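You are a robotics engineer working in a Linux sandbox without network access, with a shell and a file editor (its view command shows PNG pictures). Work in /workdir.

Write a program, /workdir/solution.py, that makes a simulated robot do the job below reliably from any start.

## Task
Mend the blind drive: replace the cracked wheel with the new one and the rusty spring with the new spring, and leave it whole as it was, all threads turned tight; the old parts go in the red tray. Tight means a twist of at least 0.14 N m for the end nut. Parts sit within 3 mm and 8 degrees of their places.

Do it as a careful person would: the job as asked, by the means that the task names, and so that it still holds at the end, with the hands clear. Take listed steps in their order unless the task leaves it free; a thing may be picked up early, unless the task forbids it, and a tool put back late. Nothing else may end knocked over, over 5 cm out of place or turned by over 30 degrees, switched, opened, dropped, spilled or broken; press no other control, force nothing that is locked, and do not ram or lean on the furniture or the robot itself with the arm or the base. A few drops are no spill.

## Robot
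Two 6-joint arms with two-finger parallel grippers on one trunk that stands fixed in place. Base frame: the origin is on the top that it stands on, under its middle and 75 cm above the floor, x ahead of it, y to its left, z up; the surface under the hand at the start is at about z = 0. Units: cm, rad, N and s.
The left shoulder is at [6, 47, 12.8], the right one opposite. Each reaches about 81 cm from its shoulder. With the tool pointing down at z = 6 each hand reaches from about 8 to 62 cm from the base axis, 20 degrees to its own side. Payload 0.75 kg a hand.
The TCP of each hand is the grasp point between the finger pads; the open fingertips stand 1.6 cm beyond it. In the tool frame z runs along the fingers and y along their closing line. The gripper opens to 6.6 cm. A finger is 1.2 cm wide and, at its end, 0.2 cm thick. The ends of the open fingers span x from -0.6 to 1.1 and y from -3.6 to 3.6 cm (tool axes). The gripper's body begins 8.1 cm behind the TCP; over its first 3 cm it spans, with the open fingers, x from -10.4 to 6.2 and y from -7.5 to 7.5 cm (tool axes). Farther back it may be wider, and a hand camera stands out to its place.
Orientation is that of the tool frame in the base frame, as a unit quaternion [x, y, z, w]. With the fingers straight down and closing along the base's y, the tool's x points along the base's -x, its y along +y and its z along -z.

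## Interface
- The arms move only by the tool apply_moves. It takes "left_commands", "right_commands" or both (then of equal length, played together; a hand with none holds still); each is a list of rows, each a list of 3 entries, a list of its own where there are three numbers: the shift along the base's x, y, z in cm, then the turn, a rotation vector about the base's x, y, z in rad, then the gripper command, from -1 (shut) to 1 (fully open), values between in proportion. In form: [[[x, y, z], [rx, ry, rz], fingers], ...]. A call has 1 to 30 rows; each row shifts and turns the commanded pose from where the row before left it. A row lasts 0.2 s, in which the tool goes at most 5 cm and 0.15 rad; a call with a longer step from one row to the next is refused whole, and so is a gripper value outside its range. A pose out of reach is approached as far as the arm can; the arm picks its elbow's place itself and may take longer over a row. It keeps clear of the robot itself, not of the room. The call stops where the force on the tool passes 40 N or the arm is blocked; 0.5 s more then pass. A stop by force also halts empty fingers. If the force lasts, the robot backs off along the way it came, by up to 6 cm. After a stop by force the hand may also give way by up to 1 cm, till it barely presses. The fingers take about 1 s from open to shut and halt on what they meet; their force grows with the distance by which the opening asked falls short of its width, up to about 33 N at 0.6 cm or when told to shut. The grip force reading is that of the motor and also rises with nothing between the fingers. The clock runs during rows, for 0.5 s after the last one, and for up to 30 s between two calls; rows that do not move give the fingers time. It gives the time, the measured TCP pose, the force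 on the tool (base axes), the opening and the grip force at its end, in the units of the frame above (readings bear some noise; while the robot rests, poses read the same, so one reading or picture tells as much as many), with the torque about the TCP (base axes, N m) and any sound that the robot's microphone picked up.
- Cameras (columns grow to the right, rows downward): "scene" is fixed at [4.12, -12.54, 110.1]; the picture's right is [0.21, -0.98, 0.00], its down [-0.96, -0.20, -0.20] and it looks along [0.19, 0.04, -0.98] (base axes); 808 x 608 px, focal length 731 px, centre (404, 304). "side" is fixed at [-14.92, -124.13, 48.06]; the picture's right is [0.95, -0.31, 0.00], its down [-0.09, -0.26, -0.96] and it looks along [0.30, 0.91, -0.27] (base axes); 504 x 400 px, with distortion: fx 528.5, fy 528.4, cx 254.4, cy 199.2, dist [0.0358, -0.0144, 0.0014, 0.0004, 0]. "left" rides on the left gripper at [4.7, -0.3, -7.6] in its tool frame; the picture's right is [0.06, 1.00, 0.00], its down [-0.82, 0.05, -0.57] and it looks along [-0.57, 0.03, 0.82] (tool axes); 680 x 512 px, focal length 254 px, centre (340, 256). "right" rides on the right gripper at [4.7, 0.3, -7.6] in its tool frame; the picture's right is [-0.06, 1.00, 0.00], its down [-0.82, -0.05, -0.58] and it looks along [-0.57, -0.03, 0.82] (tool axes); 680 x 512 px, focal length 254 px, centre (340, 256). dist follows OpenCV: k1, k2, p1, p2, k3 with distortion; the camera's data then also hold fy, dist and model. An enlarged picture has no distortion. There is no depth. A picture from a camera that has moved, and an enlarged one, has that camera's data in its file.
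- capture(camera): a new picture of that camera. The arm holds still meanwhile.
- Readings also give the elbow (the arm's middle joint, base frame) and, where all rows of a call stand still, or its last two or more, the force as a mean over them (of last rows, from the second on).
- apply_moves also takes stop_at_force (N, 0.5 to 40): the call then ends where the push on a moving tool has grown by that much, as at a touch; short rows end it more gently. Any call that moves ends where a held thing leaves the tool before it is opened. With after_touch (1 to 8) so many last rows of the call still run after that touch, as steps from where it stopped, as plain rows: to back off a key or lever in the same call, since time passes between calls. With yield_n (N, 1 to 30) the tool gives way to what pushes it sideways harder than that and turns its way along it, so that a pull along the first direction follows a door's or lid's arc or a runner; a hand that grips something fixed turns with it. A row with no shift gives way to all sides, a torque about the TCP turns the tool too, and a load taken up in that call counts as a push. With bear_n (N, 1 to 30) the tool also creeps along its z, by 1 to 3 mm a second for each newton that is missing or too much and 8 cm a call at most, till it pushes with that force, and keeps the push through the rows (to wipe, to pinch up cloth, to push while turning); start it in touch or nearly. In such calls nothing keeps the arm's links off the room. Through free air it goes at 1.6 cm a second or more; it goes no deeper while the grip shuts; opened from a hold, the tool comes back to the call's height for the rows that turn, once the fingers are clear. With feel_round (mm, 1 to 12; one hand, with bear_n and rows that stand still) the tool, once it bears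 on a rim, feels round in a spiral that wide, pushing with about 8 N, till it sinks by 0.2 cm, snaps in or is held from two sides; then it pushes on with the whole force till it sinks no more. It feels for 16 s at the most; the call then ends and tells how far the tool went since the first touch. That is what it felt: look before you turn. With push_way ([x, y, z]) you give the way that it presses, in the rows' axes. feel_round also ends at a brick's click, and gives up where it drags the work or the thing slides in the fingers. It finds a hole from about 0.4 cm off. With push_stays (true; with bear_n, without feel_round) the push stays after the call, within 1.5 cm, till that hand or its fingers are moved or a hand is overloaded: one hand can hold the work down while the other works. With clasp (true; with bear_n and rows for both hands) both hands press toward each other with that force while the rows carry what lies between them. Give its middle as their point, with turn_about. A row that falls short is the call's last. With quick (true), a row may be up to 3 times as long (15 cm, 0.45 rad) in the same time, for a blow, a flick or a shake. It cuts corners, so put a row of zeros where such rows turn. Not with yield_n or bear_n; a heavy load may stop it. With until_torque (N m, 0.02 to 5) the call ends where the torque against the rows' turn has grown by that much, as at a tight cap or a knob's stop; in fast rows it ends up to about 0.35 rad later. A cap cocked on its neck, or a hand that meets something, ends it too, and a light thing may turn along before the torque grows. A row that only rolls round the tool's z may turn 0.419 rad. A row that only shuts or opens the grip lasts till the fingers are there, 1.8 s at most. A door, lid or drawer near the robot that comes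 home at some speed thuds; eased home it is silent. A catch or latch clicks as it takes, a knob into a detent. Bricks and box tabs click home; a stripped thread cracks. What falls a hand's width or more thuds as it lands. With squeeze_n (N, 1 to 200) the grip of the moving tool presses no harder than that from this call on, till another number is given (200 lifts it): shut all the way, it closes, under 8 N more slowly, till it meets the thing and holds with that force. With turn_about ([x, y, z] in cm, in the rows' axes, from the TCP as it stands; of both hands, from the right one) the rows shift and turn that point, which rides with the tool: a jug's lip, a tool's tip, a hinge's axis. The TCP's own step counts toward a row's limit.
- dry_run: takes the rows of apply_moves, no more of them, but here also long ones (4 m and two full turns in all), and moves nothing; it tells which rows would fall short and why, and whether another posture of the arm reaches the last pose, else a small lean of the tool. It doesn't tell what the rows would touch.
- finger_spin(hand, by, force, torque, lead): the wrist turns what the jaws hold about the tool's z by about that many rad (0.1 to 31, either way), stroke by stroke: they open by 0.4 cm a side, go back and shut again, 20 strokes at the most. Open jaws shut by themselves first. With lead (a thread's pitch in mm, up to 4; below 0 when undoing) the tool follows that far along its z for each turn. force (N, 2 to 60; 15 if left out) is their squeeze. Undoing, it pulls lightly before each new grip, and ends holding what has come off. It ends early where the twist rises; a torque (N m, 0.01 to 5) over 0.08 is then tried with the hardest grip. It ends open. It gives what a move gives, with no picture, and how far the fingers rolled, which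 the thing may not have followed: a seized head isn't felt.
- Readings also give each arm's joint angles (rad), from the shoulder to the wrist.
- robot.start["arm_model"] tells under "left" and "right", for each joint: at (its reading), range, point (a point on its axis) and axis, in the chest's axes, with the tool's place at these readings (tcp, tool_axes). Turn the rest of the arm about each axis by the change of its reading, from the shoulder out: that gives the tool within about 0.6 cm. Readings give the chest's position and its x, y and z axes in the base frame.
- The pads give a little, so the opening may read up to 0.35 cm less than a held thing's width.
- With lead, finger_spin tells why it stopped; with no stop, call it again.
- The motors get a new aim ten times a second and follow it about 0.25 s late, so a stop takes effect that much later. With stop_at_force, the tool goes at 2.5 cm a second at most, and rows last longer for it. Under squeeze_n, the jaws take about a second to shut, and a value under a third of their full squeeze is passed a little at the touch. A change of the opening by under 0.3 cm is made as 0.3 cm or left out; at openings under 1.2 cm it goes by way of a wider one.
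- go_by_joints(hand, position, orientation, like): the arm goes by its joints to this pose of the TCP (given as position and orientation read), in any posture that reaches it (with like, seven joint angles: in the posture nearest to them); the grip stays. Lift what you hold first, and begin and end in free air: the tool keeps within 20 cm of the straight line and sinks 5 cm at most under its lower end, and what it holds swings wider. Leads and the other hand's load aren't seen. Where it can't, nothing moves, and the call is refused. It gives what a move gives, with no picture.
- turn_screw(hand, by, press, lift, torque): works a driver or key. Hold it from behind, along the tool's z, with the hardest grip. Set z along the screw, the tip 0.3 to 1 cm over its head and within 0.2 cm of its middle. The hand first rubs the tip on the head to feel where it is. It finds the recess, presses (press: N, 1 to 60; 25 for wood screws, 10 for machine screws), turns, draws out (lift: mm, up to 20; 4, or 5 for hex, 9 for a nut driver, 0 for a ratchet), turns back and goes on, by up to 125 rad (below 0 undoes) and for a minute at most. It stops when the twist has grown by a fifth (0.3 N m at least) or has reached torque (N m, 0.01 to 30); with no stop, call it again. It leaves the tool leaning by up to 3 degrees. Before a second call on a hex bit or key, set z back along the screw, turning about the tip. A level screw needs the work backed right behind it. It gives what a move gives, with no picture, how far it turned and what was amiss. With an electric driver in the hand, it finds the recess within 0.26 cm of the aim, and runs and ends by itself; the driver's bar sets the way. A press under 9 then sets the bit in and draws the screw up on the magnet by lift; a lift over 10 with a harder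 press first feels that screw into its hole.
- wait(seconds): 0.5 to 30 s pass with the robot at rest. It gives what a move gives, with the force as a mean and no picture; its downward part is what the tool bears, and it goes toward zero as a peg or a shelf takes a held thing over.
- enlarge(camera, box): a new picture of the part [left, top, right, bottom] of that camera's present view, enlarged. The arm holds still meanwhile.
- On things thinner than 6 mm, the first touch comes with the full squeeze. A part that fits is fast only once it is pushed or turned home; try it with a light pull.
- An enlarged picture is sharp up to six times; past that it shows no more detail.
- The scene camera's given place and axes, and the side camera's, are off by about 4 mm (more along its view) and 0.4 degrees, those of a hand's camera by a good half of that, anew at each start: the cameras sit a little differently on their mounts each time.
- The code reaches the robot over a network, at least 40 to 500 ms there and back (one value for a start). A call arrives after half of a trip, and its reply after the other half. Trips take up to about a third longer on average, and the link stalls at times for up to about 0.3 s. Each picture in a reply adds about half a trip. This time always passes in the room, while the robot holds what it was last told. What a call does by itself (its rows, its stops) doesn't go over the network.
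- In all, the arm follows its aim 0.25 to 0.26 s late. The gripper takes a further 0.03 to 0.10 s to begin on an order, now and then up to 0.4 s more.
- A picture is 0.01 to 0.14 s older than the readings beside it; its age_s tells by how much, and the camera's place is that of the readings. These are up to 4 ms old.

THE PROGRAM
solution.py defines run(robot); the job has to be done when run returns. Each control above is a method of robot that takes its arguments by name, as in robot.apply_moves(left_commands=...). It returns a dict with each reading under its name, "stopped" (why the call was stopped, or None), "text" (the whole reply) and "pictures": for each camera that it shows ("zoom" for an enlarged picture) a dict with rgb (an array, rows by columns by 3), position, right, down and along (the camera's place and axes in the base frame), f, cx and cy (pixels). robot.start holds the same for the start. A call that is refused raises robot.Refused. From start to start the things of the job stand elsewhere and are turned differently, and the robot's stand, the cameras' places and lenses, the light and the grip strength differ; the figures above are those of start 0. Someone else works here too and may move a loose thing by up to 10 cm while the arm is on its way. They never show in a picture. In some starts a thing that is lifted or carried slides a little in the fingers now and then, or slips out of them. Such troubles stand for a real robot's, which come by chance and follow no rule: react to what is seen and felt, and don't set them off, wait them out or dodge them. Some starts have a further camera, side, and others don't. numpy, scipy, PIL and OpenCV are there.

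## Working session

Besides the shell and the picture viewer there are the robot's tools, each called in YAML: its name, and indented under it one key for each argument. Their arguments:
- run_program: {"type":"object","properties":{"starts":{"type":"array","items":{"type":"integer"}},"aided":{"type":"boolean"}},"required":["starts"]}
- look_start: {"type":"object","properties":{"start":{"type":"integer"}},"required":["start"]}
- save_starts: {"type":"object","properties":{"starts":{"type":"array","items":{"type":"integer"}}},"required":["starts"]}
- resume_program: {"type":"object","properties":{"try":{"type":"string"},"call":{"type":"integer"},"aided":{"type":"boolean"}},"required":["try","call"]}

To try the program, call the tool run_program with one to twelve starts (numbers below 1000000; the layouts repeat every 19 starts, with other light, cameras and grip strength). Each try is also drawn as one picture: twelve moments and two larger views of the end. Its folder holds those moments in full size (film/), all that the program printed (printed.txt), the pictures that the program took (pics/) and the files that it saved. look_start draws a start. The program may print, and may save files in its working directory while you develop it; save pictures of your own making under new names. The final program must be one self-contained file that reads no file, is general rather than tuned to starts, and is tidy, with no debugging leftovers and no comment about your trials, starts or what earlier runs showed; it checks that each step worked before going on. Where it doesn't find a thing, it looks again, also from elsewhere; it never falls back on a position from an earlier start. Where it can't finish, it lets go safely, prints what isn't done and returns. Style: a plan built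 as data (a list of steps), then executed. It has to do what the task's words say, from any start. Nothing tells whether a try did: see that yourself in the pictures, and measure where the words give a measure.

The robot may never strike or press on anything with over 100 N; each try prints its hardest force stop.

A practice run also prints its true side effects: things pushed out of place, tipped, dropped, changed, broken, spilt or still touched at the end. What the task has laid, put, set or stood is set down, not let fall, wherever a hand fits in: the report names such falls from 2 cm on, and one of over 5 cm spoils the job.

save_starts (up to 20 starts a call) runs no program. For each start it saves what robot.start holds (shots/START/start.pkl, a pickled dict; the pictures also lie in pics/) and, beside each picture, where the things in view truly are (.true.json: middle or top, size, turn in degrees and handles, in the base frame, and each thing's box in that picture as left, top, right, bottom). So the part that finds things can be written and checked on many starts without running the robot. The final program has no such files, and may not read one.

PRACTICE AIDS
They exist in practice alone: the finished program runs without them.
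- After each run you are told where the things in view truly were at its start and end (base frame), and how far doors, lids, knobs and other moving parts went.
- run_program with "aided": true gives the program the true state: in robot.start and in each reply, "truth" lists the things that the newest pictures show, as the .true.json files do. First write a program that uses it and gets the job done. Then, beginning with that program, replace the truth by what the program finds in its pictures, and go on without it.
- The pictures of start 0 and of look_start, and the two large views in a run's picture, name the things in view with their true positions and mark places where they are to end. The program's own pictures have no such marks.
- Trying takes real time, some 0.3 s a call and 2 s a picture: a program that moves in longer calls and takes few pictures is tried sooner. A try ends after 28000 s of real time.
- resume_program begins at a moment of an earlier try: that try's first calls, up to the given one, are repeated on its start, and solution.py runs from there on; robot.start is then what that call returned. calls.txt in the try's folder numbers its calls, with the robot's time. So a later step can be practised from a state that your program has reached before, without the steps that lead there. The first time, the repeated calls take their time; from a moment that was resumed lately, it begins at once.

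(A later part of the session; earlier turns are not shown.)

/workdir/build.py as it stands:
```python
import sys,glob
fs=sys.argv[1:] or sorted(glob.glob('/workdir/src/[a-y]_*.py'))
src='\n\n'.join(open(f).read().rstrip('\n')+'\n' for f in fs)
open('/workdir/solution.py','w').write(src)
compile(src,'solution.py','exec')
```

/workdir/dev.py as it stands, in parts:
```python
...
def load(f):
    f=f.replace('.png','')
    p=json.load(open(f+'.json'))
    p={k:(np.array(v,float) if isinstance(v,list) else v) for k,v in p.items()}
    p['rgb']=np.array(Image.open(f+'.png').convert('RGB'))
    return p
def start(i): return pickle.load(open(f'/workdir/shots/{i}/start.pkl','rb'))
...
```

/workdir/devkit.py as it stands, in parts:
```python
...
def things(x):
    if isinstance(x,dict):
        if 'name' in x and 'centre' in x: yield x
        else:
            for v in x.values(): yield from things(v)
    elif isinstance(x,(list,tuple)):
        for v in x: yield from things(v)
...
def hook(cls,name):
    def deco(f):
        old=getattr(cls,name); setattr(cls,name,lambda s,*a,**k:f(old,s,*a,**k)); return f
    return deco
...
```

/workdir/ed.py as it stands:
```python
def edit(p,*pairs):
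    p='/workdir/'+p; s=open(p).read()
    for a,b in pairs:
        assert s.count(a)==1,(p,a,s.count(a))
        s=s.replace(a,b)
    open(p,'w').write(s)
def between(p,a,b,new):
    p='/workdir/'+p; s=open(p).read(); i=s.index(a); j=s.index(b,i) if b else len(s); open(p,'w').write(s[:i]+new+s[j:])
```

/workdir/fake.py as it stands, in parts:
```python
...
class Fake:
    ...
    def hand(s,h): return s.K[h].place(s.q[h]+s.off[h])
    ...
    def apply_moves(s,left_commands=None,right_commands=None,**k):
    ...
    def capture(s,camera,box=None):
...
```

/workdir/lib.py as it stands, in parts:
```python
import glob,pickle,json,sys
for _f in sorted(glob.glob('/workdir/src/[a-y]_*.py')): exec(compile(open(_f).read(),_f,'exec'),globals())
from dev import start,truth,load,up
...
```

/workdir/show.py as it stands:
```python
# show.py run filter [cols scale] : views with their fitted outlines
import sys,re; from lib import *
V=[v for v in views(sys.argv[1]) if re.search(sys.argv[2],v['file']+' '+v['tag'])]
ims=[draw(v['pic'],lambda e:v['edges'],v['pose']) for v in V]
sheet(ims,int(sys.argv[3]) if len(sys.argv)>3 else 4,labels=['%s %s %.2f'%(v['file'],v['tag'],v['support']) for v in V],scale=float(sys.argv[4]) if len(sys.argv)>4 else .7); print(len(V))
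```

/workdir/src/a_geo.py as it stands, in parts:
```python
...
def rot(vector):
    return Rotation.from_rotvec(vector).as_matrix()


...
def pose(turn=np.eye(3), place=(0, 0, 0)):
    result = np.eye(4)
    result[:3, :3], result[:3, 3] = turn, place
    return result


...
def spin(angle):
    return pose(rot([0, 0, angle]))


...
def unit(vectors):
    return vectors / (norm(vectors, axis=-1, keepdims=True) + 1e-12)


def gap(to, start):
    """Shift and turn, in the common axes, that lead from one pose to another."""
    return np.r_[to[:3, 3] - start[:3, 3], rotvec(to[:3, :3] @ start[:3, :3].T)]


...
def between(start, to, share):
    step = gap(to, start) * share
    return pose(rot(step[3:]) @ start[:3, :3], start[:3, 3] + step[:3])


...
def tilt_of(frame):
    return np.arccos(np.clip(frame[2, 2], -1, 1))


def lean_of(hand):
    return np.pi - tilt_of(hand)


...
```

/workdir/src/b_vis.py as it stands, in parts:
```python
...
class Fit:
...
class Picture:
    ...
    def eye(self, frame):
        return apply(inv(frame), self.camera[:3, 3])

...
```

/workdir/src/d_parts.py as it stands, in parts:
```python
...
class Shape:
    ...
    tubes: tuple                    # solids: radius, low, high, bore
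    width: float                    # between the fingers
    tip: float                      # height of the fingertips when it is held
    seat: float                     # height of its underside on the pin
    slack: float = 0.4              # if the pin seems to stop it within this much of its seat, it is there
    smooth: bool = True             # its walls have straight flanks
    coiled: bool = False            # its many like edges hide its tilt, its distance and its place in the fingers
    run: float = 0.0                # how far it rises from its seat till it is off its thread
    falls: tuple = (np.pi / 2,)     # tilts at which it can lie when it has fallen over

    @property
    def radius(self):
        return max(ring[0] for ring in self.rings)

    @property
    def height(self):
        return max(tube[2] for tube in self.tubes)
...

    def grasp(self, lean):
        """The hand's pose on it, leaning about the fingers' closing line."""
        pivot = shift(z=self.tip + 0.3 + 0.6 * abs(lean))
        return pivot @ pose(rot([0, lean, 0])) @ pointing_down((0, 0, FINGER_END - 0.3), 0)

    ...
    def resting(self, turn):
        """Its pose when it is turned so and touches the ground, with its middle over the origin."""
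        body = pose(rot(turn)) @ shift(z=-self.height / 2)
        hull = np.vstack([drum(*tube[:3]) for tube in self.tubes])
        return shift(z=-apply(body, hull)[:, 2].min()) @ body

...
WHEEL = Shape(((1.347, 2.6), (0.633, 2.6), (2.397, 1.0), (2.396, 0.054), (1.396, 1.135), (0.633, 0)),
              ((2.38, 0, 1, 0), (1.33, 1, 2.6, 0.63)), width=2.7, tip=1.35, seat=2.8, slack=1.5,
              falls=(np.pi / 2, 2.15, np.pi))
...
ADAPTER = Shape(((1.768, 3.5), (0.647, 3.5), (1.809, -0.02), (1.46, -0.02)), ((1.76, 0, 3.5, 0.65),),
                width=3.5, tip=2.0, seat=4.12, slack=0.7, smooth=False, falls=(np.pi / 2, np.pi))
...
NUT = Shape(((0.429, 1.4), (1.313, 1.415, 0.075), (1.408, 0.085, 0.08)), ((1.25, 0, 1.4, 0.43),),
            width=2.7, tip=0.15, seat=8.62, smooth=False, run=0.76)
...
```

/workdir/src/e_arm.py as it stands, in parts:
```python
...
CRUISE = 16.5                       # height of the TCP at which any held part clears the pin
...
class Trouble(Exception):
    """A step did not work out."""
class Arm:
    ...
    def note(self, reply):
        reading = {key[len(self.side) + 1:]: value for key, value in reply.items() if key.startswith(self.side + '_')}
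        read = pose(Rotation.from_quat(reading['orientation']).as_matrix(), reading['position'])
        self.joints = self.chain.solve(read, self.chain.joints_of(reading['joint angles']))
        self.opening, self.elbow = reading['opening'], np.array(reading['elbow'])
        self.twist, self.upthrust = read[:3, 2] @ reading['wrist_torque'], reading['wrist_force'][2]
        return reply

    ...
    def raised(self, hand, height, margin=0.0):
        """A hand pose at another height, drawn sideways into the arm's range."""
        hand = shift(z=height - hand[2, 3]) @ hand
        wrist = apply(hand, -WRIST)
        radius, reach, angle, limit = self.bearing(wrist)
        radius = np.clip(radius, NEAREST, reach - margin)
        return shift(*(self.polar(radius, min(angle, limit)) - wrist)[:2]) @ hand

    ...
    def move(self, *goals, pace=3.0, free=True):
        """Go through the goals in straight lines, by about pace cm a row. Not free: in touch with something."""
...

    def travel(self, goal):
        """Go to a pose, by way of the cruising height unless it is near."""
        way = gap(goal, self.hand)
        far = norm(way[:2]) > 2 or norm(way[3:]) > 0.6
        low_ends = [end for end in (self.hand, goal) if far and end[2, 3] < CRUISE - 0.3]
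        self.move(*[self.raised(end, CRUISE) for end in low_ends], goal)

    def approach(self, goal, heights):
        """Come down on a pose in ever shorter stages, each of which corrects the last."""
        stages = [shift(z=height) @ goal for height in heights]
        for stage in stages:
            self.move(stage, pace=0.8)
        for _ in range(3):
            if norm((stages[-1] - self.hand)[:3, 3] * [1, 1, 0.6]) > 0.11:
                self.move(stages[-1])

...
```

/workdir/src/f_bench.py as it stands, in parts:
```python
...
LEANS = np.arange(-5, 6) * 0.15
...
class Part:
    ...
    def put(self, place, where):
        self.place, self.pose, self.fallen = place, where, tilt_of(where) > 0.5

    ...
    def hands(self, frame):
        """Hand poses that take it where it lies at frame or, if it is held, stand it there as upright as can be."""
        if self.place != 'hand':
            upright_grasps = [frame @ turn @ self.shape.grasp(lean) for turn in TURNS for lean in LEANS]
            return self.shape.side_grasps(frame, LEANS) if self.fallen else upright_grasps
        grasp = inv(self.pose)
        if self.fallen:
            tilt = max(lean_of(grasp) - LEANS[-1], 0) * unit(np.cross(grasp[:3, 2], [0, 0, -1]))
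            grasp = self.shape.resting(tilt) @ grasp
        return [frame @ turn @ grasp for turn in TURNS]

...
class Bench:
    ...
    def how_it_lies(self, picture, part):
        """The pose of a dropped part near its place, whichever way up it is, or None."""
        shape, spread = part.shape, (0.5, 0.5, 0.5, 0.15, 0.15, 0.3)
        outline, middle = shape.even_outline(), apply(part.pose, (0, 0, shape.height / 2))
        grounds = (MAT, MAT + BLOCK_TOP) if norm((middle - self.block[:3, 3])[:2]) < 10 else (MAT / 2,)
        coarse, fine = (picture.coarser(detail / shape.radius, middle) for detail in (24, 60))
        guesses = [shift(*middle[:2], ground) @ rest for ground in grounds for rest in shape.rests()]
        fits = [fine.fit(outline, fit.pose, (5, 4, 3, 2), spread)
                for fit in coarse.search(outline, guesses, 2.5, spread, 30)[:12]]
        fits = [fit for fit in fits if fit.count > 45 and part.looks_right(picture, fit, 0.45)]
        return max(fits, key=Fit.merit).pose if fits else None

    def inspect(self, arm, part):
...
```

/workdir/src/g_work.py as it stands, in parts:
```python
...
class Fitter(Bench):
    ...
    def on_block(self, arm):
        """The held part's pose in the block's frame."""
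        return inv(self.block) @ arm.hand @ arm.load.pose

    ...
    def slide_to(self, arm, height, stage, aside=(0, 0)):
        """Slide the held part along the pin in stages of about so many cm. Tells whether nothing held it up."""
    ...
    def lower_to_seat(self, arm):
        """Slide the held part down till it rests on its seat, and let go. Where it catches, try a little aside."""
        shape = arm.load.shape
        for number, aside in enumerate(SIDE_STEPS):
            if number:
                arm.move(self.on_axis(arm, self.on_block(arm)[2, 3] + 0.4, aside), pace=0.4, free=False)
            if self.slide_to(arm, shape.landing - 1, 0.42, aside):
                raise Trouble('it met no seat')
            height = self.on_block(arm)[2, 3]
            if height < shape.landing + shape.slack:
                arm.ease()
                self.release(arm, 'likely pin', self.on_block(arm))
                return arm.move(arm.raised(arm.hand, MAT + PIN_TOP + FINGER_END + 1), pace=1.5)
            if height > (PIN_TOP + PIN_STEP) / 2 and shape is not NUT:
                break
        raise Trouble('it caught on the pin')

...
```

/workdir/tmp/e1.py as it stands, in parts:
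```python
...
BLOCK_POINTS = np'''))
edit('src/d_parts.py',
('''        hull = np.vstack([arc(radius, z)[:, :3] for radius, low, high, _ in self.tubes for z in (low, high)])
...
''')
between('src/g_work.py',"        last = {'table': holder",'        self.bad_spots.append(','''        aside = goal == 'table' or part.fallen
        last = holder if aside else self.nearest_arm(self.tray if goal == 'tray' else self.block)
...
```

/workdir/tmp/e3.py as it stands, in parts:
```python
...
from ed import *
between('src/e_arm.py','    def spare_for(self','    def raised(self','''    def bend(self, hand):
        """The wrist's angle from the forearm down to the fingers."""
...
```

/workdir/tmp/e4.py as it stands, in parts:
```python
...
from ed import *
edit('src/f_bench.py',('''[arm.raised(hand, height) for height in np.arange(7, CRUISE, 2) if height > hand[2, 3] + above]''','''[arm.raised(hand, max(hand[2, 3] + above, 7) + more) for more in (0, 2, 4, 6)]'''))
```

```bash
cd /workdir && cat > tmp/e5.py <<'EOF'
import sys; sys.path.insert(0,'/workdir')
from ed import *
edit('src/d_parts.py',('''    def grasp(self, lean):''','''    def turned_over(self, frame):
        return frame @ pose(rot([np.pi, 0, 0]), (0, 0, self.height))

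    def grasp(self, lean):'''),
('''    falls: tuple = (np.pi / 2,)     # tilts at which it can lie when it has fallen over''',
'''    falls: tuple = (np.pi / 2,)     # tilts at which it can lie fallen over; without pi, its two ends look alike'''))
edit('src/f_bench.py',('''        return max(fits, key=Fit.merit).pose if fits else None
''','''        if fits:
            seen = max(fits, key=Fit.merit).pose
            other_way = seen[:3, 2] @ part.pose[:3, 2] < -0.5
            return shape.turned_over(seen) if other_way and np.pi not in shape.falls else seen
'''),
('''            tilt = max(lean_of(grasp) - LEANS[-1], 0) * unit(np.cross(grasp[:3, 2], [0, 0, -1]))
            grasp = self.shape.resting(tilt) @ grasp
''','''            closing_line = grasp[:3, 1] * np.copysign(1, grasp[2, 0])
            grasp = self.shape.resting(max(lean_of(grasp) - LEANS[-1], 0) * closing_line) @ grasp
'''))
edit('src/g_work.py',('''        shape = arm.load.shape
        for number, aside''','''        part, shape = arm.load, arm.load.shape
        for number, aside'''),
('''            if self.slide_to(arm, shape.landing - 1, 0.42, aside):
                raise Trouble('it met no seat')
            height = self.on_block(arm)[2, 3]
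''','''            held_up = not self.slide_to(arm, shape.landing - 1, 0.42, aside)
            height = self.on_block(arm)[2, 3]
            if shape is NUT and height < NUT.seat + 0.3:
                part.pose, part.fallen, part.dropped = NUT.turned_over(part.pose), True, True
                raise Trouble('it slides past its thread, so it is the wrong way up')
            if not held_up:
                raise Trouble('it met no seat')
'''))
edit('src/e_arm.py',('''    def travel(self, goal):''','''    def travel(self, goal, pace=3.0):'''),
('''for end in low_ends], goal)''','''for end in low_ends], goal, pace=pace)'''),
('''            self.move(stage, pace=0.8)
''','''            self.travel(stage, pace=0.8)
'''))
EOF
python3 tmp/e5.py; python3 build.py; cat > tmp/t1.py <<'EOF'
import sys; sys.path.insert(0,'/workdir')
from lib import *
for sh in (NUT,WHEEL,ADAPTER):
  for tilt in (np.pi/2,2.15,np.pi):
    p=Part('x',sh,False); p.put('table',sh.resting([0,tilt,0])@spin(.7))
    for h in p.hands(p.pose):
        g=inv(p.pose)@h
        cl=g[:3,1]*np.copysign(1,g[2,0]); ref=unit(np.cross(g[:3,2],[0,0,-1]))
        if cl@ref<.7 and lean_of(g)<3.1: print('bad',tilt,cl@ref,lean_of(g))
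    h=min(p.hands(p.pose),key=lambda h:lean_of(inv(p.pose)@h)); p.place,p.pose='hand',inv(h)@p.pose
    H=p.hands(np.eye(4))[0]; print(round(tilt,2),round(lean_of(h),2),round(lean_of(H),2),round(tilt_of(H@p.pose),2),H[2,1].round(2))
EOF
python3 tmp/t1.py | tail -20
```

```text
bad 3.141592653589793 -0.999999999998229 2.541592653589793
bad 3.141592653589793 -0.9999999999977008 2.6915926535897934
bad 3.141592653589793 -0.999999999996616 2.8415926535897924
bad 3.141592653589793 -0.9999999999933084 2.9915926535897945
bad 3.141592653589793 -0.9999999999933085 2.9915926535897945
bad 3.141592653589793 -0.9999999999966159 2.8415926535897924
bad 3.141592653589793 -0.9999999999977008 2.6915926535897934
bad 3.141592653589793 -0.999999999998229 2.541592653589793
bad 3.141592653589793 -0.9999999999985327 2.391592653589793
bad 3.141592653589793 -0.9999999999985328 2.391592653589793
bad 3.141592653589793 -0.9999999999982289 2.541592653589793
bad 3.141592653589793 -0.9999999999977011 2.6915926535897934
bad 3.141592653589793 -0.999999999996616 2.8415926535897924
bad 3.141592653589793 -0.9999999999933086 2.9915926535897945
bad 3.141592653589793 -0.9999999999933085 2.9915926535897945
bad 3.141592653589793 -0.9999999999966162 2.8415926535897924
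bad 3.141592653589793 -0.9999999999977011 2.6915926535897934
bad 3.141592653589793 -0.9999999999982289 2.541592653589793
bad 3.141592653589793 -0.999999999998533 2.391592653589793
3.14 0.75 2.25 1.64 -0.0
```

```bash
cd /workdir && sed -i 's/np.copysign(1, grasp\[2, 0\])/np.copysign(1, -grasp[2, 0])/' src/f_bench.py && sed -i 's/copysign(1,g\[2,0\])/copysign(1,-g[2,0])/' tmp/t1.py && python3 tmp/t1.py | tail -20
cat > tmp/inject.py <<'EOF'
INJ=dict(rng=None,left={},p=.4)
@hook(Arm,'travel')
def _(old,a,goal,**k):
    rng=INJ['rng']=INJ['rng'] or np.random.default_rng(int(abs(a.robot.start['left_position'][0])*1000))
    part=a.load; far=norm(gap(goal,a.hand)[:2])>6
    if part and far and not part.fallen and not INJ['left'].get(part.name) and len(INJ['left'])<5 and rng.random()<INJ['p']:
        INJ['left'][part.name]=1
        A,B=a.raised(a.hand,CRUISE),a.raised(goal,CRUISE); u=unit((B-A)[:3,3]); s=rng.uniform(.05,.8)
        a.move(A,between(A,B,s))
        g=2*(part.shape.width+1)/6.6-1; d=(1.0*u).tolist()
        a.note(a.robot.apply_moves(**{a.side+'_commands':[[d,[0,0,0],-1]]+[[d,[0,0,0],g]]*4})); a.aim=None
        rep=a.robot.capture(camera='scene'); T={t['name']:t for t in things(rep.get('truth',[]))}; t=T.get(part.name)
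        print('   DROP',part.name,'call',a.robot.n,'from',a.hand[:3,3],'->',t and (np.round(t['centre'],1).tolist(),t['tilt']))
        raise Trouble('injected')
    old(a,goal,**k)
EOF
python3 build.py src/[a-y]_*.py devkit.py tmp/inject.py; (timeout 500 python3 fake.py 3 2>&1 | tail -15); sed -n '150,$p' fake.py
```

```text
1.57 0.75 0.75 0.07 -0.0
2.15 0.75 0.75 0.65 -0.0
3.14 0.75 0.75 1.64 0.0
1.57 0.75 0.75 0.07 -0.0
2.15 0.75 0.75 0.65 -0.0
3.14 0.75 0.75 1.64 0.0
1.57 0.75 0.75 0.07 -0.0
2.15 0.75 0.75 0.65 -0.0
3.14 0.75 0.75 1.64 0.0
!! fall brass collar 14.0
   DROP brass collar call 105 from [ 31.51 -28.37  16.43] -> None
brass collar: injected
!! fall tube adapter 12.4
   DROP tube adapter call 133 from [ 26.53 -25.35  16.66] -> None
tube adapter: injected
!! fall new wheel 12.8
   DROP new wheel call 217 from [29.67  5.99 16.47] -> None
new wheel: injected
The blind drive is mended.
calls 500 pictures 85 sim 782 s real 40 s nut turned -0.45
cracked wheel [2.39 0.04 0.4 ]; new wheel [-0.   0.   2.8]; rusty spring [-3.26 -0.13  0.4 ]; new spring [-0.    0.    5.35]; tube adapter [-0.    0.    4.12]; brass collar [-0.    0.    7.64]; end nut [-0.    0.    8.61]
    out='/tmp/fk'+sys.argv[1]; shutil.rmtree(out,ignore_errors=True); os.makedirs(out); os.chdir(out)
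    m=types.ModuleType('sol'); sys.modules['sol']=m; exec(compile(open('/workdir/solution.py').read(),'/workdir/solution.py','exec'),m.__dict__)
    f=Fake(int(sys.argv[1]),sys.argv[2:]); t0=time.time(); m.run(f)
    print('calls',f.n,'pictures',f.pics,'sim %.0f s'%f.t,'real %.0f s'%(time.time()-t0),'nut turned %.2f'%f.turned)
    print('; '.join('%s %s'%(n,(inv(f.T['tray' if n[0] in'cr' else 'block'])@f.T[n])[:3,3].round(2)) for n in f.shape))
```

run_program:
  starts: [9501,9503,9504,9507,9510,9512]
  aided: true

```text
start 9501: the program ran to its end; ended at 455 s after 240 calls; force stops 2, the hardest at 42 N; side effects: none; picture: runs/031_start9501/film.png
truly, at the start (base frame, cm): blind bracket block middle [33.2, 9.1, 5.8], turned -89.0 degrees; chain guard middle [33.2, 9.1, 3.9], turned -89.0 degrees; new wheel middle [26.6, 41.0, 1.9], turned 154.0 degrees; new spring middle [30.2, 19.5, 1.5], turned 58.0 degrees; tube adapter middle [33.2, 9.1, 6.5], turned -89.0 degrees; brass collar middle [33.2, 9.1, 8.7], turned -89.0 degrees; end nut middle [33.2, 9.1, 10.0], turned -89.0 degrees; cracked wheel middle [33.2, 9.1, 4.7], turned -89.0 degrees; red tray top [26.6, -11.5, 1.0], turned -89.0 degrees; red tray middle [26.6, -11.5, 1.7], turned -89.0 degrees; green work board middle [33.1, 16.6, 0.3], turned -89.0 degrees; blind drive leaflet middle [61.2, 5.3, 13.3], turned -90.0 degrees; square bowl middle [59.7, -26.7, 2.2], turned -77.0 degrees; square bowl middle [51.1, 66.3, 17.1], turned -76.0 degrees
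truly, at the end (base frame, cm): blind bracket block middle [34.4, 7.3, 5.8], turned -93.0 degrees; chain guard middle [34.4, 7.3, 3.9], turned -90.0 degrees; new wheel middle [26.6, 41.0, 1.9], turned 154.0 degrees; new spring middle [30.2, 19.5, 1.5], turned 58.0 degrees; tube adapter middle [-5.1, 23.1, 1.8], turned -91.0 degrees; brass collar middle [22.6, 13.5, 1.1], turned 146.0 degrees; end nut middle [36.5, 23.9, 1.3], turned -46.0 degrees; cracked wheel middle [34.4, 7.3, 4.7], turned -89.0 degrees; rusty spring middle [34.4, 7.4, 6.9], turned -79.0 degrees; red tray top [26.6, -11.6, 1.0], turned -89.0 degrees; green work board middle [33.2, 16.6, 0.3], turned -89.0 degrees; red tray middle [26.6, -11.6, 1.7], turned -89.0 degrees; square bowl middle [59.7, -26.7, 2.2], turned -77.0 degrees; wire rack middle [56.0, 73.6, 8.6], turned -88.0 degrees
   DROP end nut call 87 from [35.94 26.58 16.71] -> ([36.4, 23.9, 1.3], 0)
end nut: injected
   DROP tube adapter call 138 from [13.23 25.21 16.86] -> ([-5.1, 23.1, 1.8], 90)
tube adapter: injected
tube adapter: the left arm was stopped: stopped in row 5 (left hand): the force on the tool passed its limit at 42 N (the readings are from after the stop); the commanded pose is now the measured one
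tube adapter: the left arm was stopped: it fell short
tube adapter: the left arm was stopped: stopped in row 4 (left hand): the force on the tool passed its limit at 41 N (the readings are from after the stop); the commanded pose is now the measured one
tube adapter: the left arm was stopped: it fell short
tube adapter: the left arm was stopped: it fell short
tube adapter: the left arm was stopped: it fell short
tube adapter: the left arm was stopped: it fell short
gave up on the tube adapter. Not done: lay the tube adapter aside; put the rusty spring in the tray; put the cracked wheel in the tray; fit the new wheel; fit the new spring; put the tube adapter back; put the brass collar back; put the end nut back; turn the end nut tight.

start 9503: the program ran to its end; ended at 1008 s after 640 calls; force stops 0; side effects: none; picture: runs/031_start9503/film.png
truly, at the start (base frame, cm): blind bracket block middle [25.2, -4.0, 5.8], turned -97.0 degrees; chain guard middle [25.2, -4.0, 3.9], turned -97.0 degrees; new wheel middle [10.6, 21.8, 1.3], turned 131.0 degrees; new spring middle [28.8, 20.2, 1.5], turned -161.0 degrees; tube adapter middle [25.2, -4.0, 6.5], turned -97.0 degrees; brass collar middle [25.2, -4.0, 8.7], turned -97.0 degrees; end nut middle [25.2, -4.0, 10.0], turned -97.0 degrees; cracked wheel middle [25.2, -4.0, 4.7], turned -97.0 degrees; red tray top [20.2, -26.7, 1.0], turned -93.0 degrees; green work board middle [28.5, 1.0, 0.3], turned -93.0 degrees; red tray middle [20.2, -26.7, 1.7], turned -93.0 degrees; blind drive leaflet middle [57.2, 0.4, 13.3], turned -91.0 degrees; square bowl middle [50.1, -49.4, 2.2], turned -100.0 degrees
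truly, at the end (base frame, cm): blind bracket block middle [25.1, -4.1, 5.8], turned -98.0 degrees; chain guard middle [25.2, -4.1, 3.9], turned -98.0 degrees; new wheel middle [25.1, -4.1, 4.7], turned -163.0 degrees; new spring middle [25.2, -4.1, 6.9], turned -100.0 degrees; tube adapter middle [25.2, -4.1, 6.5], turned 53.0 degrees; brass collar middle [25.2, -4.1, 8.8], turned -123.0 degrees; end nut middle [25.1, -4.1, 10.0], turned 31.0 degrees; cracked wheel middle [19.7, -28.7, 2.3], turned -107.0 degrees; rusty spring middle [20.1, -22.9, 1.9], turned 70.0 degrees; red tray top [19.7, -26.5, 1.0], turned -92.0 degrees; square bowl middle [41.4, 52.4, 17.1], turned -83.0 degrees; square bowl middle [42.0, 65.4, 17.2], turned -101.0 degrees; wire rack middle [47.0, 59.2, 8.6], turned -95.0 degrees; red tray middle [19.7, -26.5, 1.7], turned -92.0 degrees; square bowl middle [50.1, -49.4, 2.2], turned -100.0 degrees; square bowl middle [51.4, 64.3, 17.1], turned -86.0 degrees
   DROP end nut call 84 from [ 20.32 -16.4   17.21] -> ([21.1, -12.1, 1.3], 0)
end nut: injected
   DROP brass collar call 115 from [ 35.02 -17.7   15.87] -> ([33.7, -21.8, 1.1], 0)
brass collar: injected
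   DROP rusty spring call 169 from [ 22.68 -21.    17.12] -> ([22.9, -16.9, 1.5], 0)
rusty spring: injected
   DROP new spring call 312 from [23.61 13.28 16.25] -> ([26.1, 16.7, 1.5], 0)
new spring: injected
   DROP tube adapter call 387 from [27.42 -5.95 16.45] -> ([37.5, -26.2, 2.4], 90)
tube adapter: injected
The blind drive is mended.

start 9504: the simulator could not run this start; take another

start 9507: the program ran to its end; ended at 1136 s after 704 calls; force stops 0; side effects: none; picture: runs/031_start9507/film.png
truly, at the start (base frame, cm): blind bracket block middle [34.0, 9.8, 5.8], turned -101.0 degrees; chain guard middle [34.0, 9.8, 3.9], turned -101.0 degrees; new wheel middle [11.4, 27.9, 1.3], turned 134.0 degrees; new spring middle [33.8, 29.3, 1.5], turned -155.0 degrees; tube adapter middle [34.0, 9.8, 6.5], turned -101.0 degrees; brass collar middle [34.0, 9.8, 8.8], turned -101.0 degrees; end nut middle [34.0, 9.8, 10.0], turned -101.0 degrees; cracked wheel middle [34.0, 9.8, 4.7], turned -101.0 degrees; red tray top [24.7, -19.1, 1.0], turned -92.0 degrees; green work board middle [32.8, 8.6, 0.3], turned -92.0 degrees; red tray middle [24.7, -19.1, 1.7], turned -92.0 degrees; blind drive leaflet middle [62.7, 12.0, 13.3], turned -90.0 degrees
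truly, at the end (base frame, cm): blind bracket block middle [34.1, 9.6, 5.8], turned -101.0 degrees; chain guard middle [34.1, 9.6, 3.9], turned -101.0 degrees; new wheel middle [34.1, 9.6, 4.7], turned -170.0 degrees; new spring middle [34.1, 9.6, 6.9], turned 79.0 degrees; tube adapter middle [34.1, 9.6, 6.5], turned -99.0 degrees; brass collar middle [34.1, 9.6, 8.8], turned -40.0 degrees; end nut middle [34.1, 9.6, 10.0], turned 169.0 degrees; cracked wheel middle [24.9, -21.3, 2.3], turned 145.0 degrees; rusty spring middle [25.2, -15.5, 1.9], turned 43.0 degrees; red tray top [24.8, -19.0, 1.0], turned -92.0 degrees; square bowl middle [47.0, 61.3, 17.1], turned -60.0 degrees; red tray middle [24.8, -19.0, 1.7], turned -92.0 degrees; wire rack middle [49.6, 69.8, 8.6], turned -72.0 degrees; square bowl middle [60.0, -33.3, 2.2], turned -117.0 degrees; green work board middle [32.9, 8.5, 0.3], turned -92.0 degrees
brass collar: the left arm was stopped: stopped in row 10 (left hand): the held thing left the tool; the commanded pose is now the measured one
   DROP cracked wheel call 222 from [27.81 -0.29 16.36] -> ([29.2, -3.6, 1.9], 180)
cracked wheel: injected
   DROP new wheel call 349 from [31.75 11.51 16.07] -> ([23.9, 8.4, 2.5], 124)
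new wheel: injected
   DROP new spring call 467 from [33.98 20.64 16.46] -> ([33.8, 23.0, 1.5], 0)
new spring: injected
The blind drive is mended.

start 9510: the simulator could not run this start; take another

start 9512: the program ran to its end; ended at 274 s after 145 calls; force stops 0; side effects: none; picture: runs/031_start9512/film.png
truly, at the start (base frame, cm): blind bracket block middle [30.2, -4.4, 5.8], turned -130.0 degrees; chain guard middle [30.2, -4.4, 3.9], turned -130.0 degrees; new wheel middle [17.9, 24.8, 1.9], turned 10.0 degrees; new spring middle [35.8, 25.2, 1.5], turned 88.0 degrees; tube adapter middle [30.2, -4.4, 6.5], turned -130.0 degrees; brass collar middle [30.2, -4.4, 8.7], turned -130.0 degrees; end nut middle [30.2, -4.4, 10.0], turned -130.0 degrees; cracked wheel middle [30.2, -4.4, 4.7], turned -130.0 degrees; red tray top [23.8, -24.4, 1.0], turned -89.0 degrees; green work board middle [30.5, 3.6, 0.3], turned -89.0 degrees; red tray middle [23.8, -24.4, 1.7], turned -89.0 degrees; blind drive leaflet middle [58.8, 4.2, 13.3], turned -94.0 degrees
truly, at the end (base frame, cm): blind bracket block middle [30.2, -4.5, 5.8], turned -130.0 degrees; chain guard middle [30.2, -4.5, 3.9], turned -130.0 degrees; new wheel middle [17.9, 24.8, 1.9], turned 10.0 degrees; new spring middle [35.8, 25.2, 1.5], turned 88.0 degrees; tube adapter middle [30.2, -4.5, 6.5], turned -130.0 degrees; brass collar middle [30.2, -4.5, 8.8], turned -130.0 degrees; end nut middle [25.5, -14.7, 1.3], turned 178.0 degrees; cracked wheel middle [30.2, -4.5, 4.7], turned -130.0 degrees; red tray top [23.8, -24.4, 1.0], turned -89.0 degrees; square bowl middle [45.9, 58.9, 17.1], turned -86.0 degrees; red tray middle [23.8, -24.4,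 1.7], turned -89.0 degrees; wire rack middle [51.9, 65.4, 8.6], turned -98.0 degrees; square bowl middle [47.2, 71.9, 17.2], turned -104.0 degrees; square bowl middle [59.1, -46.7, 2.2], turned -102.0 degrees; square bowl middle [56.6, 70.3, 17.1], turned -89.0 degrees; red towel middle [6.6, 74.0, 2.1], its own corners [[9.6, 79.1, 0.1], [11.0, 67.7, 0.1], [6.4, 70.2, 3.7], [3.9, 84.6, 0.1]], 27% lying open
   DROP end nut call 86 from [ 24.27 -10.66  15.77] -> ([25.5, -14.7, 1.3], 0)
end nut: injected
end nut: it is not where it was
end nut: it is not where it was
end nut: it is not where it was
end nut: it is not where it was
end nut: it is not where it was
end nut: it is not where it was
end nut: it is not where it was
gave up on the end nut. Not done: undo the end nut and lay it aside; lay the brass collar aside; lay the tube adapter aside; put the rusty spring in the tray; put the cracked wheel in the tray; fit the new wheel; fit the new spring; put the tube adapter back; put the brass collar back; put the end nut back; turn the end nut tight.
```

```bash
cd /workdir; cut -c1-200 runs/031_start9501/trace.txt | grep -v "truth" | awk '/===== tube adapter unknown/{f=1} f' | grep -v "22\.  \]\|find_part" | head -70; echo; cut -c1-200 runs/031_start9512/trace.txt | grep -v "truth" | awk '/===== end nut unknown/{f=1} f' | head -30; python3 show.py 031_start9512 'lies' 4 .6
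```

```text
[140] ===== tube adapter unknown -> table
[142] l move [27.76 43.69 21.  ]  miss [-2.3  1.3 -1.6  0.1  0.2  0.3] F [-3.  0. -2.] open 4.77
[158] l move [27.76 43.69 21.  ]  miss [-1.8  0.   2.6  0.1 -0.5 -0.2] F [ 3. -1.  2.] open 4.77
[169] r move [ 27.74 -43.73  21.  ]  miss [-0.3 -0.6  1.   0.  -0.3  0. ] F [3. 0. 1.] open 6.59
[174]    fallen tube adapter [36.68 14.55  2.22] axis [-0.02 -1.    0.08]
[174] ===== tube adapter table -> table
[174]    hand_for [36.68 14.55  3.15] z [-0. -0. -1.] lean 0.00 to part 1.49 clear -0.2 spare 12.5
[175] l move [36.68 14.55 10.15]  miss [ 1.2  3.2 -4.6  0.3  0.2  0.4] F [ 2. -0.  2.] open 6.56
[176]    lies tube adapter (array([36.07, 15.27,  3.34]), 'axis', array([-0.99, -0.03, -0.11]), 'tilt 96')
[176]    hand_for [35.44 15.26  4.02] z [ 0.68  0.02 -0.73] lean 0.75 to part 0.93 clear -1.6 spare 3.6
[177] l move [35.44 15.26 13.02]  miss [-0.3 -0.1 -2.2  0.1  0.2  0. ] F [ 0. -0.  2.] open 6.56
[178]    lies tube adapter (array([35.62, 14.88,  2.13]), 'axis', array([ 1.  ,  0.01, -0.01]), 'tilt 90')
[178]    hand_for [36.15 14.89  2.9 ] z [-0.56 -0.01 -0.83] lean 0.60 to part 0.98 clear -1.0 spare 1.1
[180] l move [36.15 14.89  7.  ]  miss [ 3.9  1.4 -0.6  0.3 -0.3  0.3] F [ 1. -0.  1.] open 6.56
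[181]    lies tube adapter (array([36.02, 14.81,  2.06]), 'axis', array([-1.  , -0.  , -0.08]), 'tilt 95')
[181]    hand_for [35.39 14.81  2.74] z [ 0.68  0.   -0.73] lean 0.75 to part 0.90 clear -1.5 spare 2.6
[183] l move [35.39 14.81  6.24]  miss [-2.2  1.1  0.2 -0.2  0.3  0.1] F [-0.  1.  1.] open 4.96
[184] l move [35.39 14.81  3.64]  miss [ 4.1 -1.4 17.9 -1.4 -1.5  1. ] F [-9. 12. 23.] open 4.78
[185]    STOP stopped in row 5 (left hand): the force on the tool passed its limit at 42 N (the readings are from after the stop); the commanded pose is now the measured one
[185] l move [35.39 14.81  3.04]  miss [ 7.  -3.5 23.8 -2.5 -2.   0.9] F [-2.  3.  6.] open 4.9
[185] ===== recover
[186] l fingers (np.float64(6.1000000000000005),) 6.06
[188] l move [36.19 14.72 16.5 ] touch miss [  1.2  -3.8 -13.8   1.2   0.9  -0.8] F [-0.  0. -3.] open 6.11
[188] ===== tube adapter table -> table
[188]    hand_for [35.39 14.81  2.74] z [ 0.68  0.   -0.73] lean 0.75 to part 0.90 clear -1.5 spare 2.6
[189] l move [35.39 14.81 13.74]  miss [-0.  -0.9 -6.2  0.3  0.6 -0.9] F [ 0. -1.  2.] open 6.59
[190]    lies tube adapter (array([39.32, 13.96,  4.44]), 'axis', array([-0.04, -1.  ,  0.02]), 'tilt 89')
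[190]    hand_for [39.31 13.69  5.33] z [ 0.01  0.3  -0.96] lean 0.30 to part 1.25 clear -0.1 spare 5.4
[192] l move [39.31 13.69  8.33]  miss [ -1.8  -0.1 -15.9   1.4   0.9  -0.4] F [ 1. -0.  2.] open 6.59
[193]    lies tube adapter (array([36.81, 14.06,  2.37]), 'axis', array([-1.  ,  0.01, -0.03]), 'tilt 92')
[193]    hand_for [36.67 14.06  3.29] z [ 0.15 -0.   -0.99] lean 0.15 to part 1.45 clear -0.3 spare 14.1
[194] l move [36.67 14.06  9.  ]  miss [-0.7 -0.8 -1.5  0.1 -0.1 -0.1] F [ 1. -0.  2.] open 6.59
[195]    lies tube adapter (array([36.83, 13.96,  2.18]), 'axis', array([ 1.  , -0.03, -0.07]), 'tilt 94')
[195]    hand_for [37.23 13.95  3.02] z [-0.43  0.01 -0.9 ] lean 0.45 to part 1.19 clear -0.5 spare 3.0
[198] l move [37.23 13.95  6.53]  miss [-0.6 -0.7 -0.5  0.  -0.5 -0.4] F [ 0. -0.  2.] open 4.9
[199] l move [37.23 13.95  3.92]  miss [-0.3 -1.4 15.  -0.9 -0.2 -0.6] F [-4.  4. 19.] open 4.82
[200] l move [37.23 13.95  3.32]  miss [-0.2 -1.9 20.5 -1.4 -0.2 -0.6] F [-9. 13. 34.] open 4.75
[200] ===== recover
[201] l fingers (np.float64(5.95),) 5.95
[203] l move [37.23 13.85 16.5 ] touch miss [ 3.2 -2.  -5.9  0.2 -0.2  0.7] F [-0.  0. -2.] open 5.97
[203] ===== tube adapter table -> table
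[203]    hand_for [37.23 13.95  3.02] z [-0.43  0.01 -0.9 ] lean 0.45 to part 1.19 clear -0.5 spare 3.0
[204] l move [37.23 13.95 10.02]  miss [  1.5   1.  -10.1   0.4   0.2   0.4] F [0. 0. 2.] open 6.58
[205]    lies tube adapter (array([36.8 , 13.9 ,  1.94]), 'axis', array([-1.  ,  0.02, -0.07]), 'tilt 94')
[205]    hand_for [36.17 13.92  2.62] z [ 0.68 -0.02 -0.73] lean 0.75 to part 0.89 clear -1.6 spare 2.2
[207] l move [36.17 13.92 11.  ]  miss [-3.8 -1.  -2.1 -0.3  0.2  0. ] F [ 0. -0.  2.] open 6.58
[208]    lies tube adapter (array([36.31, 13.97,  2.19]), 'axis', array([ 1.  , -0.02,  0.01]), 'tilt 90')
[208]    hand_for [36.83 13.96  2.96] z [-0.56  0.01 -0.83] lean 0.60 to part 0.96 clear -0.6 spare -0.0
[210] l move [36.83 13.96  7.  ]  miss [ 3.8 -1.2  0.7 -0.1 -0.4  0.1] F [ 0. -0.  1.] open 6.58
[211]    lies tube adapter (array([36.82, 13.91,  1.98]), 'axis', array([-1.  ,  0.03, -0.04]), 'tilt 92')
[211]    hand_for [36.19 13.92  2.66] z [ 0.68 -0.02 -0.73] lean 0.75 to part 0.86 clear -1.6 spare 2.2
[214] l move [36.19 13.92  6.17]  miss [-2.3  3.2 -2.4  0.3  0.2 -0.4] F [ 0. -1.  1.] open 4.86
[215] l move [36.19 13.92  3.56]  miss [ 0.  -0.3 12.9 -0.7 -0.7  0.2] F [-10.  11.  20.] open 4.7
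[216] l move [36.19 13.92  2.96]  miss [ 5.2 -4.8 17.4 -2.  -1.9  0.5] F [-12.  15.  32.] open 4.69
[217]    STOP stopped in row 4 (left hand): the force on the tool passed its limit at 41 N (the readings are from after the stop); the commanded pose is now the measured one
[217] l move [36.19 13.92  2.66]  miss [ 5.  -4.  20.9 -1.9 -2.2  0.8] F [-4.  4.  4.] open 4.82
[217] ===== recover
[218] l fingers (np.float64(6.0200000000000005),) 5.97
[220] l move [36.78 13.79 16.5 ] touch miss [  1.4  -1.8 -19.2   1.5   1.5  -0.3] F [ 1.  0. -2.] open 6.02
[220] ===== tube adapter table -> table
[220]    hand_for [36.19 13.92  2.66] z [ 0.68 -0.02 -0.73] lean 0.75 to part 0.86 clear -1.6 spare 2.2
[221] l move [36.19 13.92 11.66]  miss [ -2.6   1.2 -27.9   2.5   2.6  -0.8] F [ 1. -0.  2.] open 6.59
[221] ===== recover
[222] l fingers (np.float64(6.6),) 6.59
[224] l move [35.92 14.06 16.5 ] touch miss [ -0.3  -2.4 -17.2   1.3   1.3  -0.4] F [-0. -0. -2.] open 6.59
[224] ===== tube adapter table -> table
[224]    hand_for [36.19 13.92  2.66] z [ 0.68 -0.02 -0.73] lean 0.75 to part 0.86 clear -1.6 spare 2.2
[225] l move [36.19 13.92 11.66]  miss [ -1.6   1.1 -26.    2.3   2.3  -0.7] F [1. 0. 2.] open 6.59
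[225] ===== recover
[226] l fingers (np.float64(6.6),) 6.59

[90] ===== end nut unknown -> table
[91] r move [ 27.75 -43.71  21.  ]  miss [-1.1 -0.   3.3  0.1 -1.4  0.1] F [ 0.  0. -2.] open 4.0
[93]    see end nut find_part 0.74 193 at [ 33.04 -32.64   0.19] tilt [  0.1 -15.6] off [  2.  -12.7  -3.5  15.8   0.3  -1.5]
[93]    see end nut find_part 0.72 187 at [ 32.86 -31.51   0.51] tilt [ -0.  -15.6] off [ 0.2 -1.4 -0.3  4.9  6.2  1. ]
[93] ===== end nut table -> table
[93]    hand_for [ 32.84 -31.37   2.32] z [-0. -0. -1.] lean 0.00 to part 0.00 clear 2.3 spare 12.3
[95] r move [ 32.84 -31.37   9.32]  miss [-1.8  0.3 -6.2 -0.5  0.8  0.5] F [0. 1. 2.] open 6.6
[96]    lies end nut None
[96] ===== recover
[97] r fingers (np.float64(6.6),) 6.6
[98] r move [ 32.64 -31.34  16.5 ] touch miss [ 0.4 -0.2  4.3  0.4 -0.8  0. ] F [ 1.  1. -2.] open 6.6
[98] ===== end nut unknown -> table
[100] r move [ 27.75 -43.71  21.  ]  miss [-1.2  0.7  3.3  0.  -1.1  0.2] F [3. 1. 2.] open 6.6
[102]    see end nut find_part 0.69 180 at [ 42.96 -32.75   0.15] tilt [  0.  -15.6] off [  2.8 -12.4  -3.4  15.8   0.    0.2]
[102]    see end nut find_part 0.70 180 at [ 42.13 -31.63   0.47] tilt [  0.1 -15.6] off [-5.5 -1.2 -0.3  4.8 -6.  -1.7]
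[102] ===== end nut table -> table
[102]    hand_for [ 42.67 -31.51   2.28] z [ 0.  0. -1.] lean 0.00 to part 0.00 clear 8.1 spare 13.9
[103] r move [ 42.67 -31.51   9.28]  miss [-0.6  0.2 -6.3 -0.4  1.   0.3] F [1. 0. 1.] open 6.6
[104]    lies end nut None
[104] ===== recover
[105] r fingers (np.float64(6.6),) 6.6
[106] r move [ 42.59 -31.5   16.5 ] touch miss [-1.2 -0.8  1.6 -0.  -0.4 -0.1] F [ 0. -1. -2.] open 6.6
[106] ===== end nut unknown -> table
[107] r move [ 27.75 -43.71  21.  ]  miss [-2.  -0.9  4.4 -0.  -1.  -0.2] F [3. 0. 1.] open 6.6
[109]    see end nut find_part 0.69 180 at [ 42.98 -32.62   0.19] tilt [  0.  -15.6] off [  2.9 -12.5  -3.5  15.8   0.   -0.3]
[109]    see end nut find_part 0.70 180 at [ 42.08 -31.5    0.51] tilt [  0.  -15.6] off [-6.1 -1.3 -0.3  4.8 -6.  -1.6]
[109] ===== end nut table -> table
[109]    hand_for [ 42.68 -31.37   2.32] z [ 0.  0. -1.] lean 0.00 to part 0.00 clear 8.1 spare 13.8
[110] r move [ 42.68 -31.37   9.32]  miss [-1.7  0.5 -7.9 -0.4  0.9  0.4] F [-0.  0.  2.] open 6.6
[111]    lies end nut None
7
```

View /workdir/tmp/a.png

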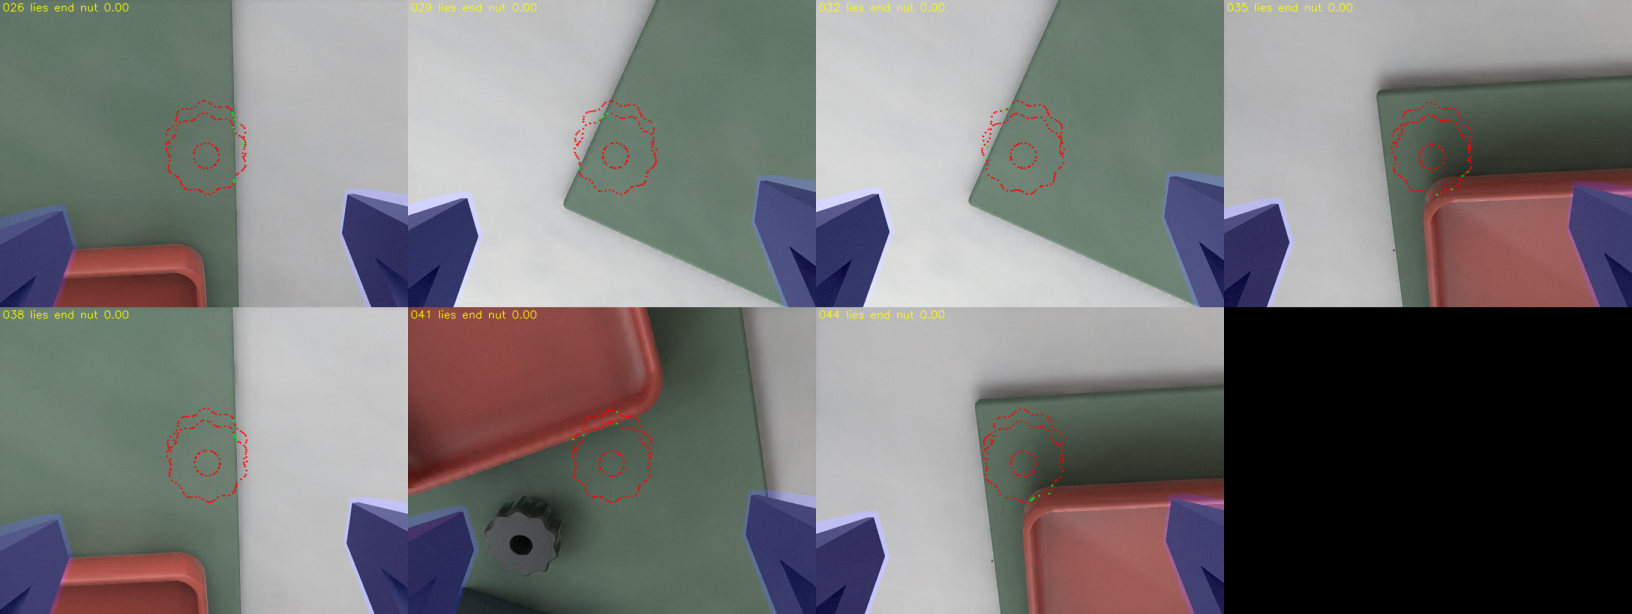

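View /workdir/runs/031_start9501/film.png

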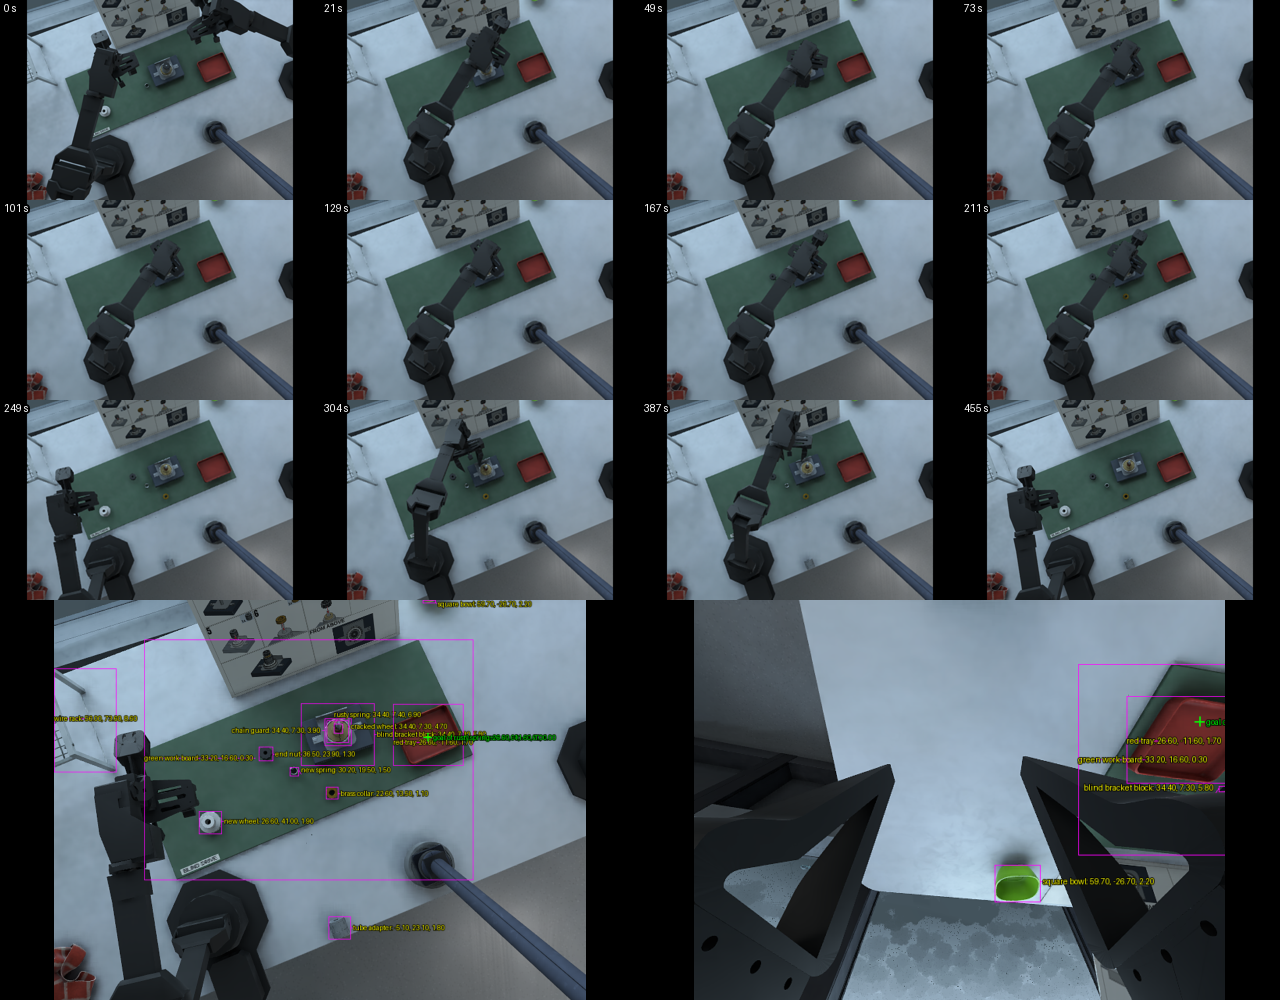

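```bash
cd /workdir && python3 show.py 031_start9512 'find_part' 6 .4; grep "find_part" runs/031_start9512/trace.txt | cut -c1-110
```

```text
17
[8]    see new wheel find_part 0.63 170 at [18.25 24.39  1.25] tilt [-0.2  1.9] off [-2.4  9.6  4.3 -1.9 -0.2 
[8]    see new wheel find_part 0.64 171 at [18.32 24.1   1.12] tilt [-0.3  2.3] off [-1.8  6.8  3.   8.6  6.  
[10]    see new spring find_part 0.49 85 at [37.13 22.47  0.21] tilt [-0.2 -0.5] off [ 2.6 -6.6 -2.9  0.5 -0.2
[93]    see end nut find_part 0.74 193 at [ 33.04 -32.64   0.19] tilt [  0.1 -15.6] off [  2.  -12.7  -3.5  15
[93]    see end nut find_part 0.72 187 at [ 32.86 -31.51   0.51] tilt [ -0.  -15.6] off [ 0.2 -1.4 -0.3  4.9  
[102]    see end nut find_part 0.69 180 at [ 42.96 -32.75   0.15] tilt [  0.  -15.6] off [  2.8 -12.4  -3.4  1
[102]    see end nut find_part 0.70 180 at [ 42.13 -31.63   0.47] tilt [  0.1 -15.6] off [-5.5 -1.2 -0.3  4.8 
[109]    see end nut find_part 0.69 180 at [ 42.98 -32.62   0.19] tilt [  0.  -15.6] off [  2.9 -12.5  -3.5  1
[109]    see end nut find_part 0.70 180 at [ 42.08 -31.5    0.51] tilt [  0.  -15.6] off [-6.1 -1.3 -0.3  4.8 
[116]    see end nut find_part 0.22 58 at [ 17.79 -29.77   0.79] tilt [ 3.5 -5.1] off [0.1 9.  0.5 5.2 3.4 2. 
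[116]    see end nut find_part 0.73 189 at [ 17.62 -30.78   0.72] tilt [ -0.  -15.6] off [-1.6 -1.2 -0.2  4.8 
[123]    see end nut find_part 0.72 186 at [ 32.87 -32.59   0.2 ] tilt [ -0.  -15.6] off [  0.5 -12.2  -3.4  1
[123]    see end nut find_part 0.73 190 at [ 32.58 -31.41   0.54] tilt [  0.  -15.6] off [-2.5 -0.4 -0.   4.8 
[132]    see end nut find_part 0.40 103 at [ 20.54 -17.33   0.69] tilt [-2.6 -5.6] off [-5.8 -6.3 -0.8  5.6 -2
[132]    see end nut find_part 0.64 165 at [ 20.41 -16.3    0.72] tilt [  1.8 -16.9] off [-7.2  4.  -0.5  6.2 
[139]    see end nut find_part 0.24 61 at [ 17.94 -29.97   0.72] tilt [ 1.7 -3.9] off [2.2 9.3 0.4 3.9 1.7 1.2
[139]    see end nut find_part 0.77 200 at [ 17.52 -31.02   0.65] tilt [ -0.1 -15.6] off [-2.  -1.1 -0.2  4.8 
```

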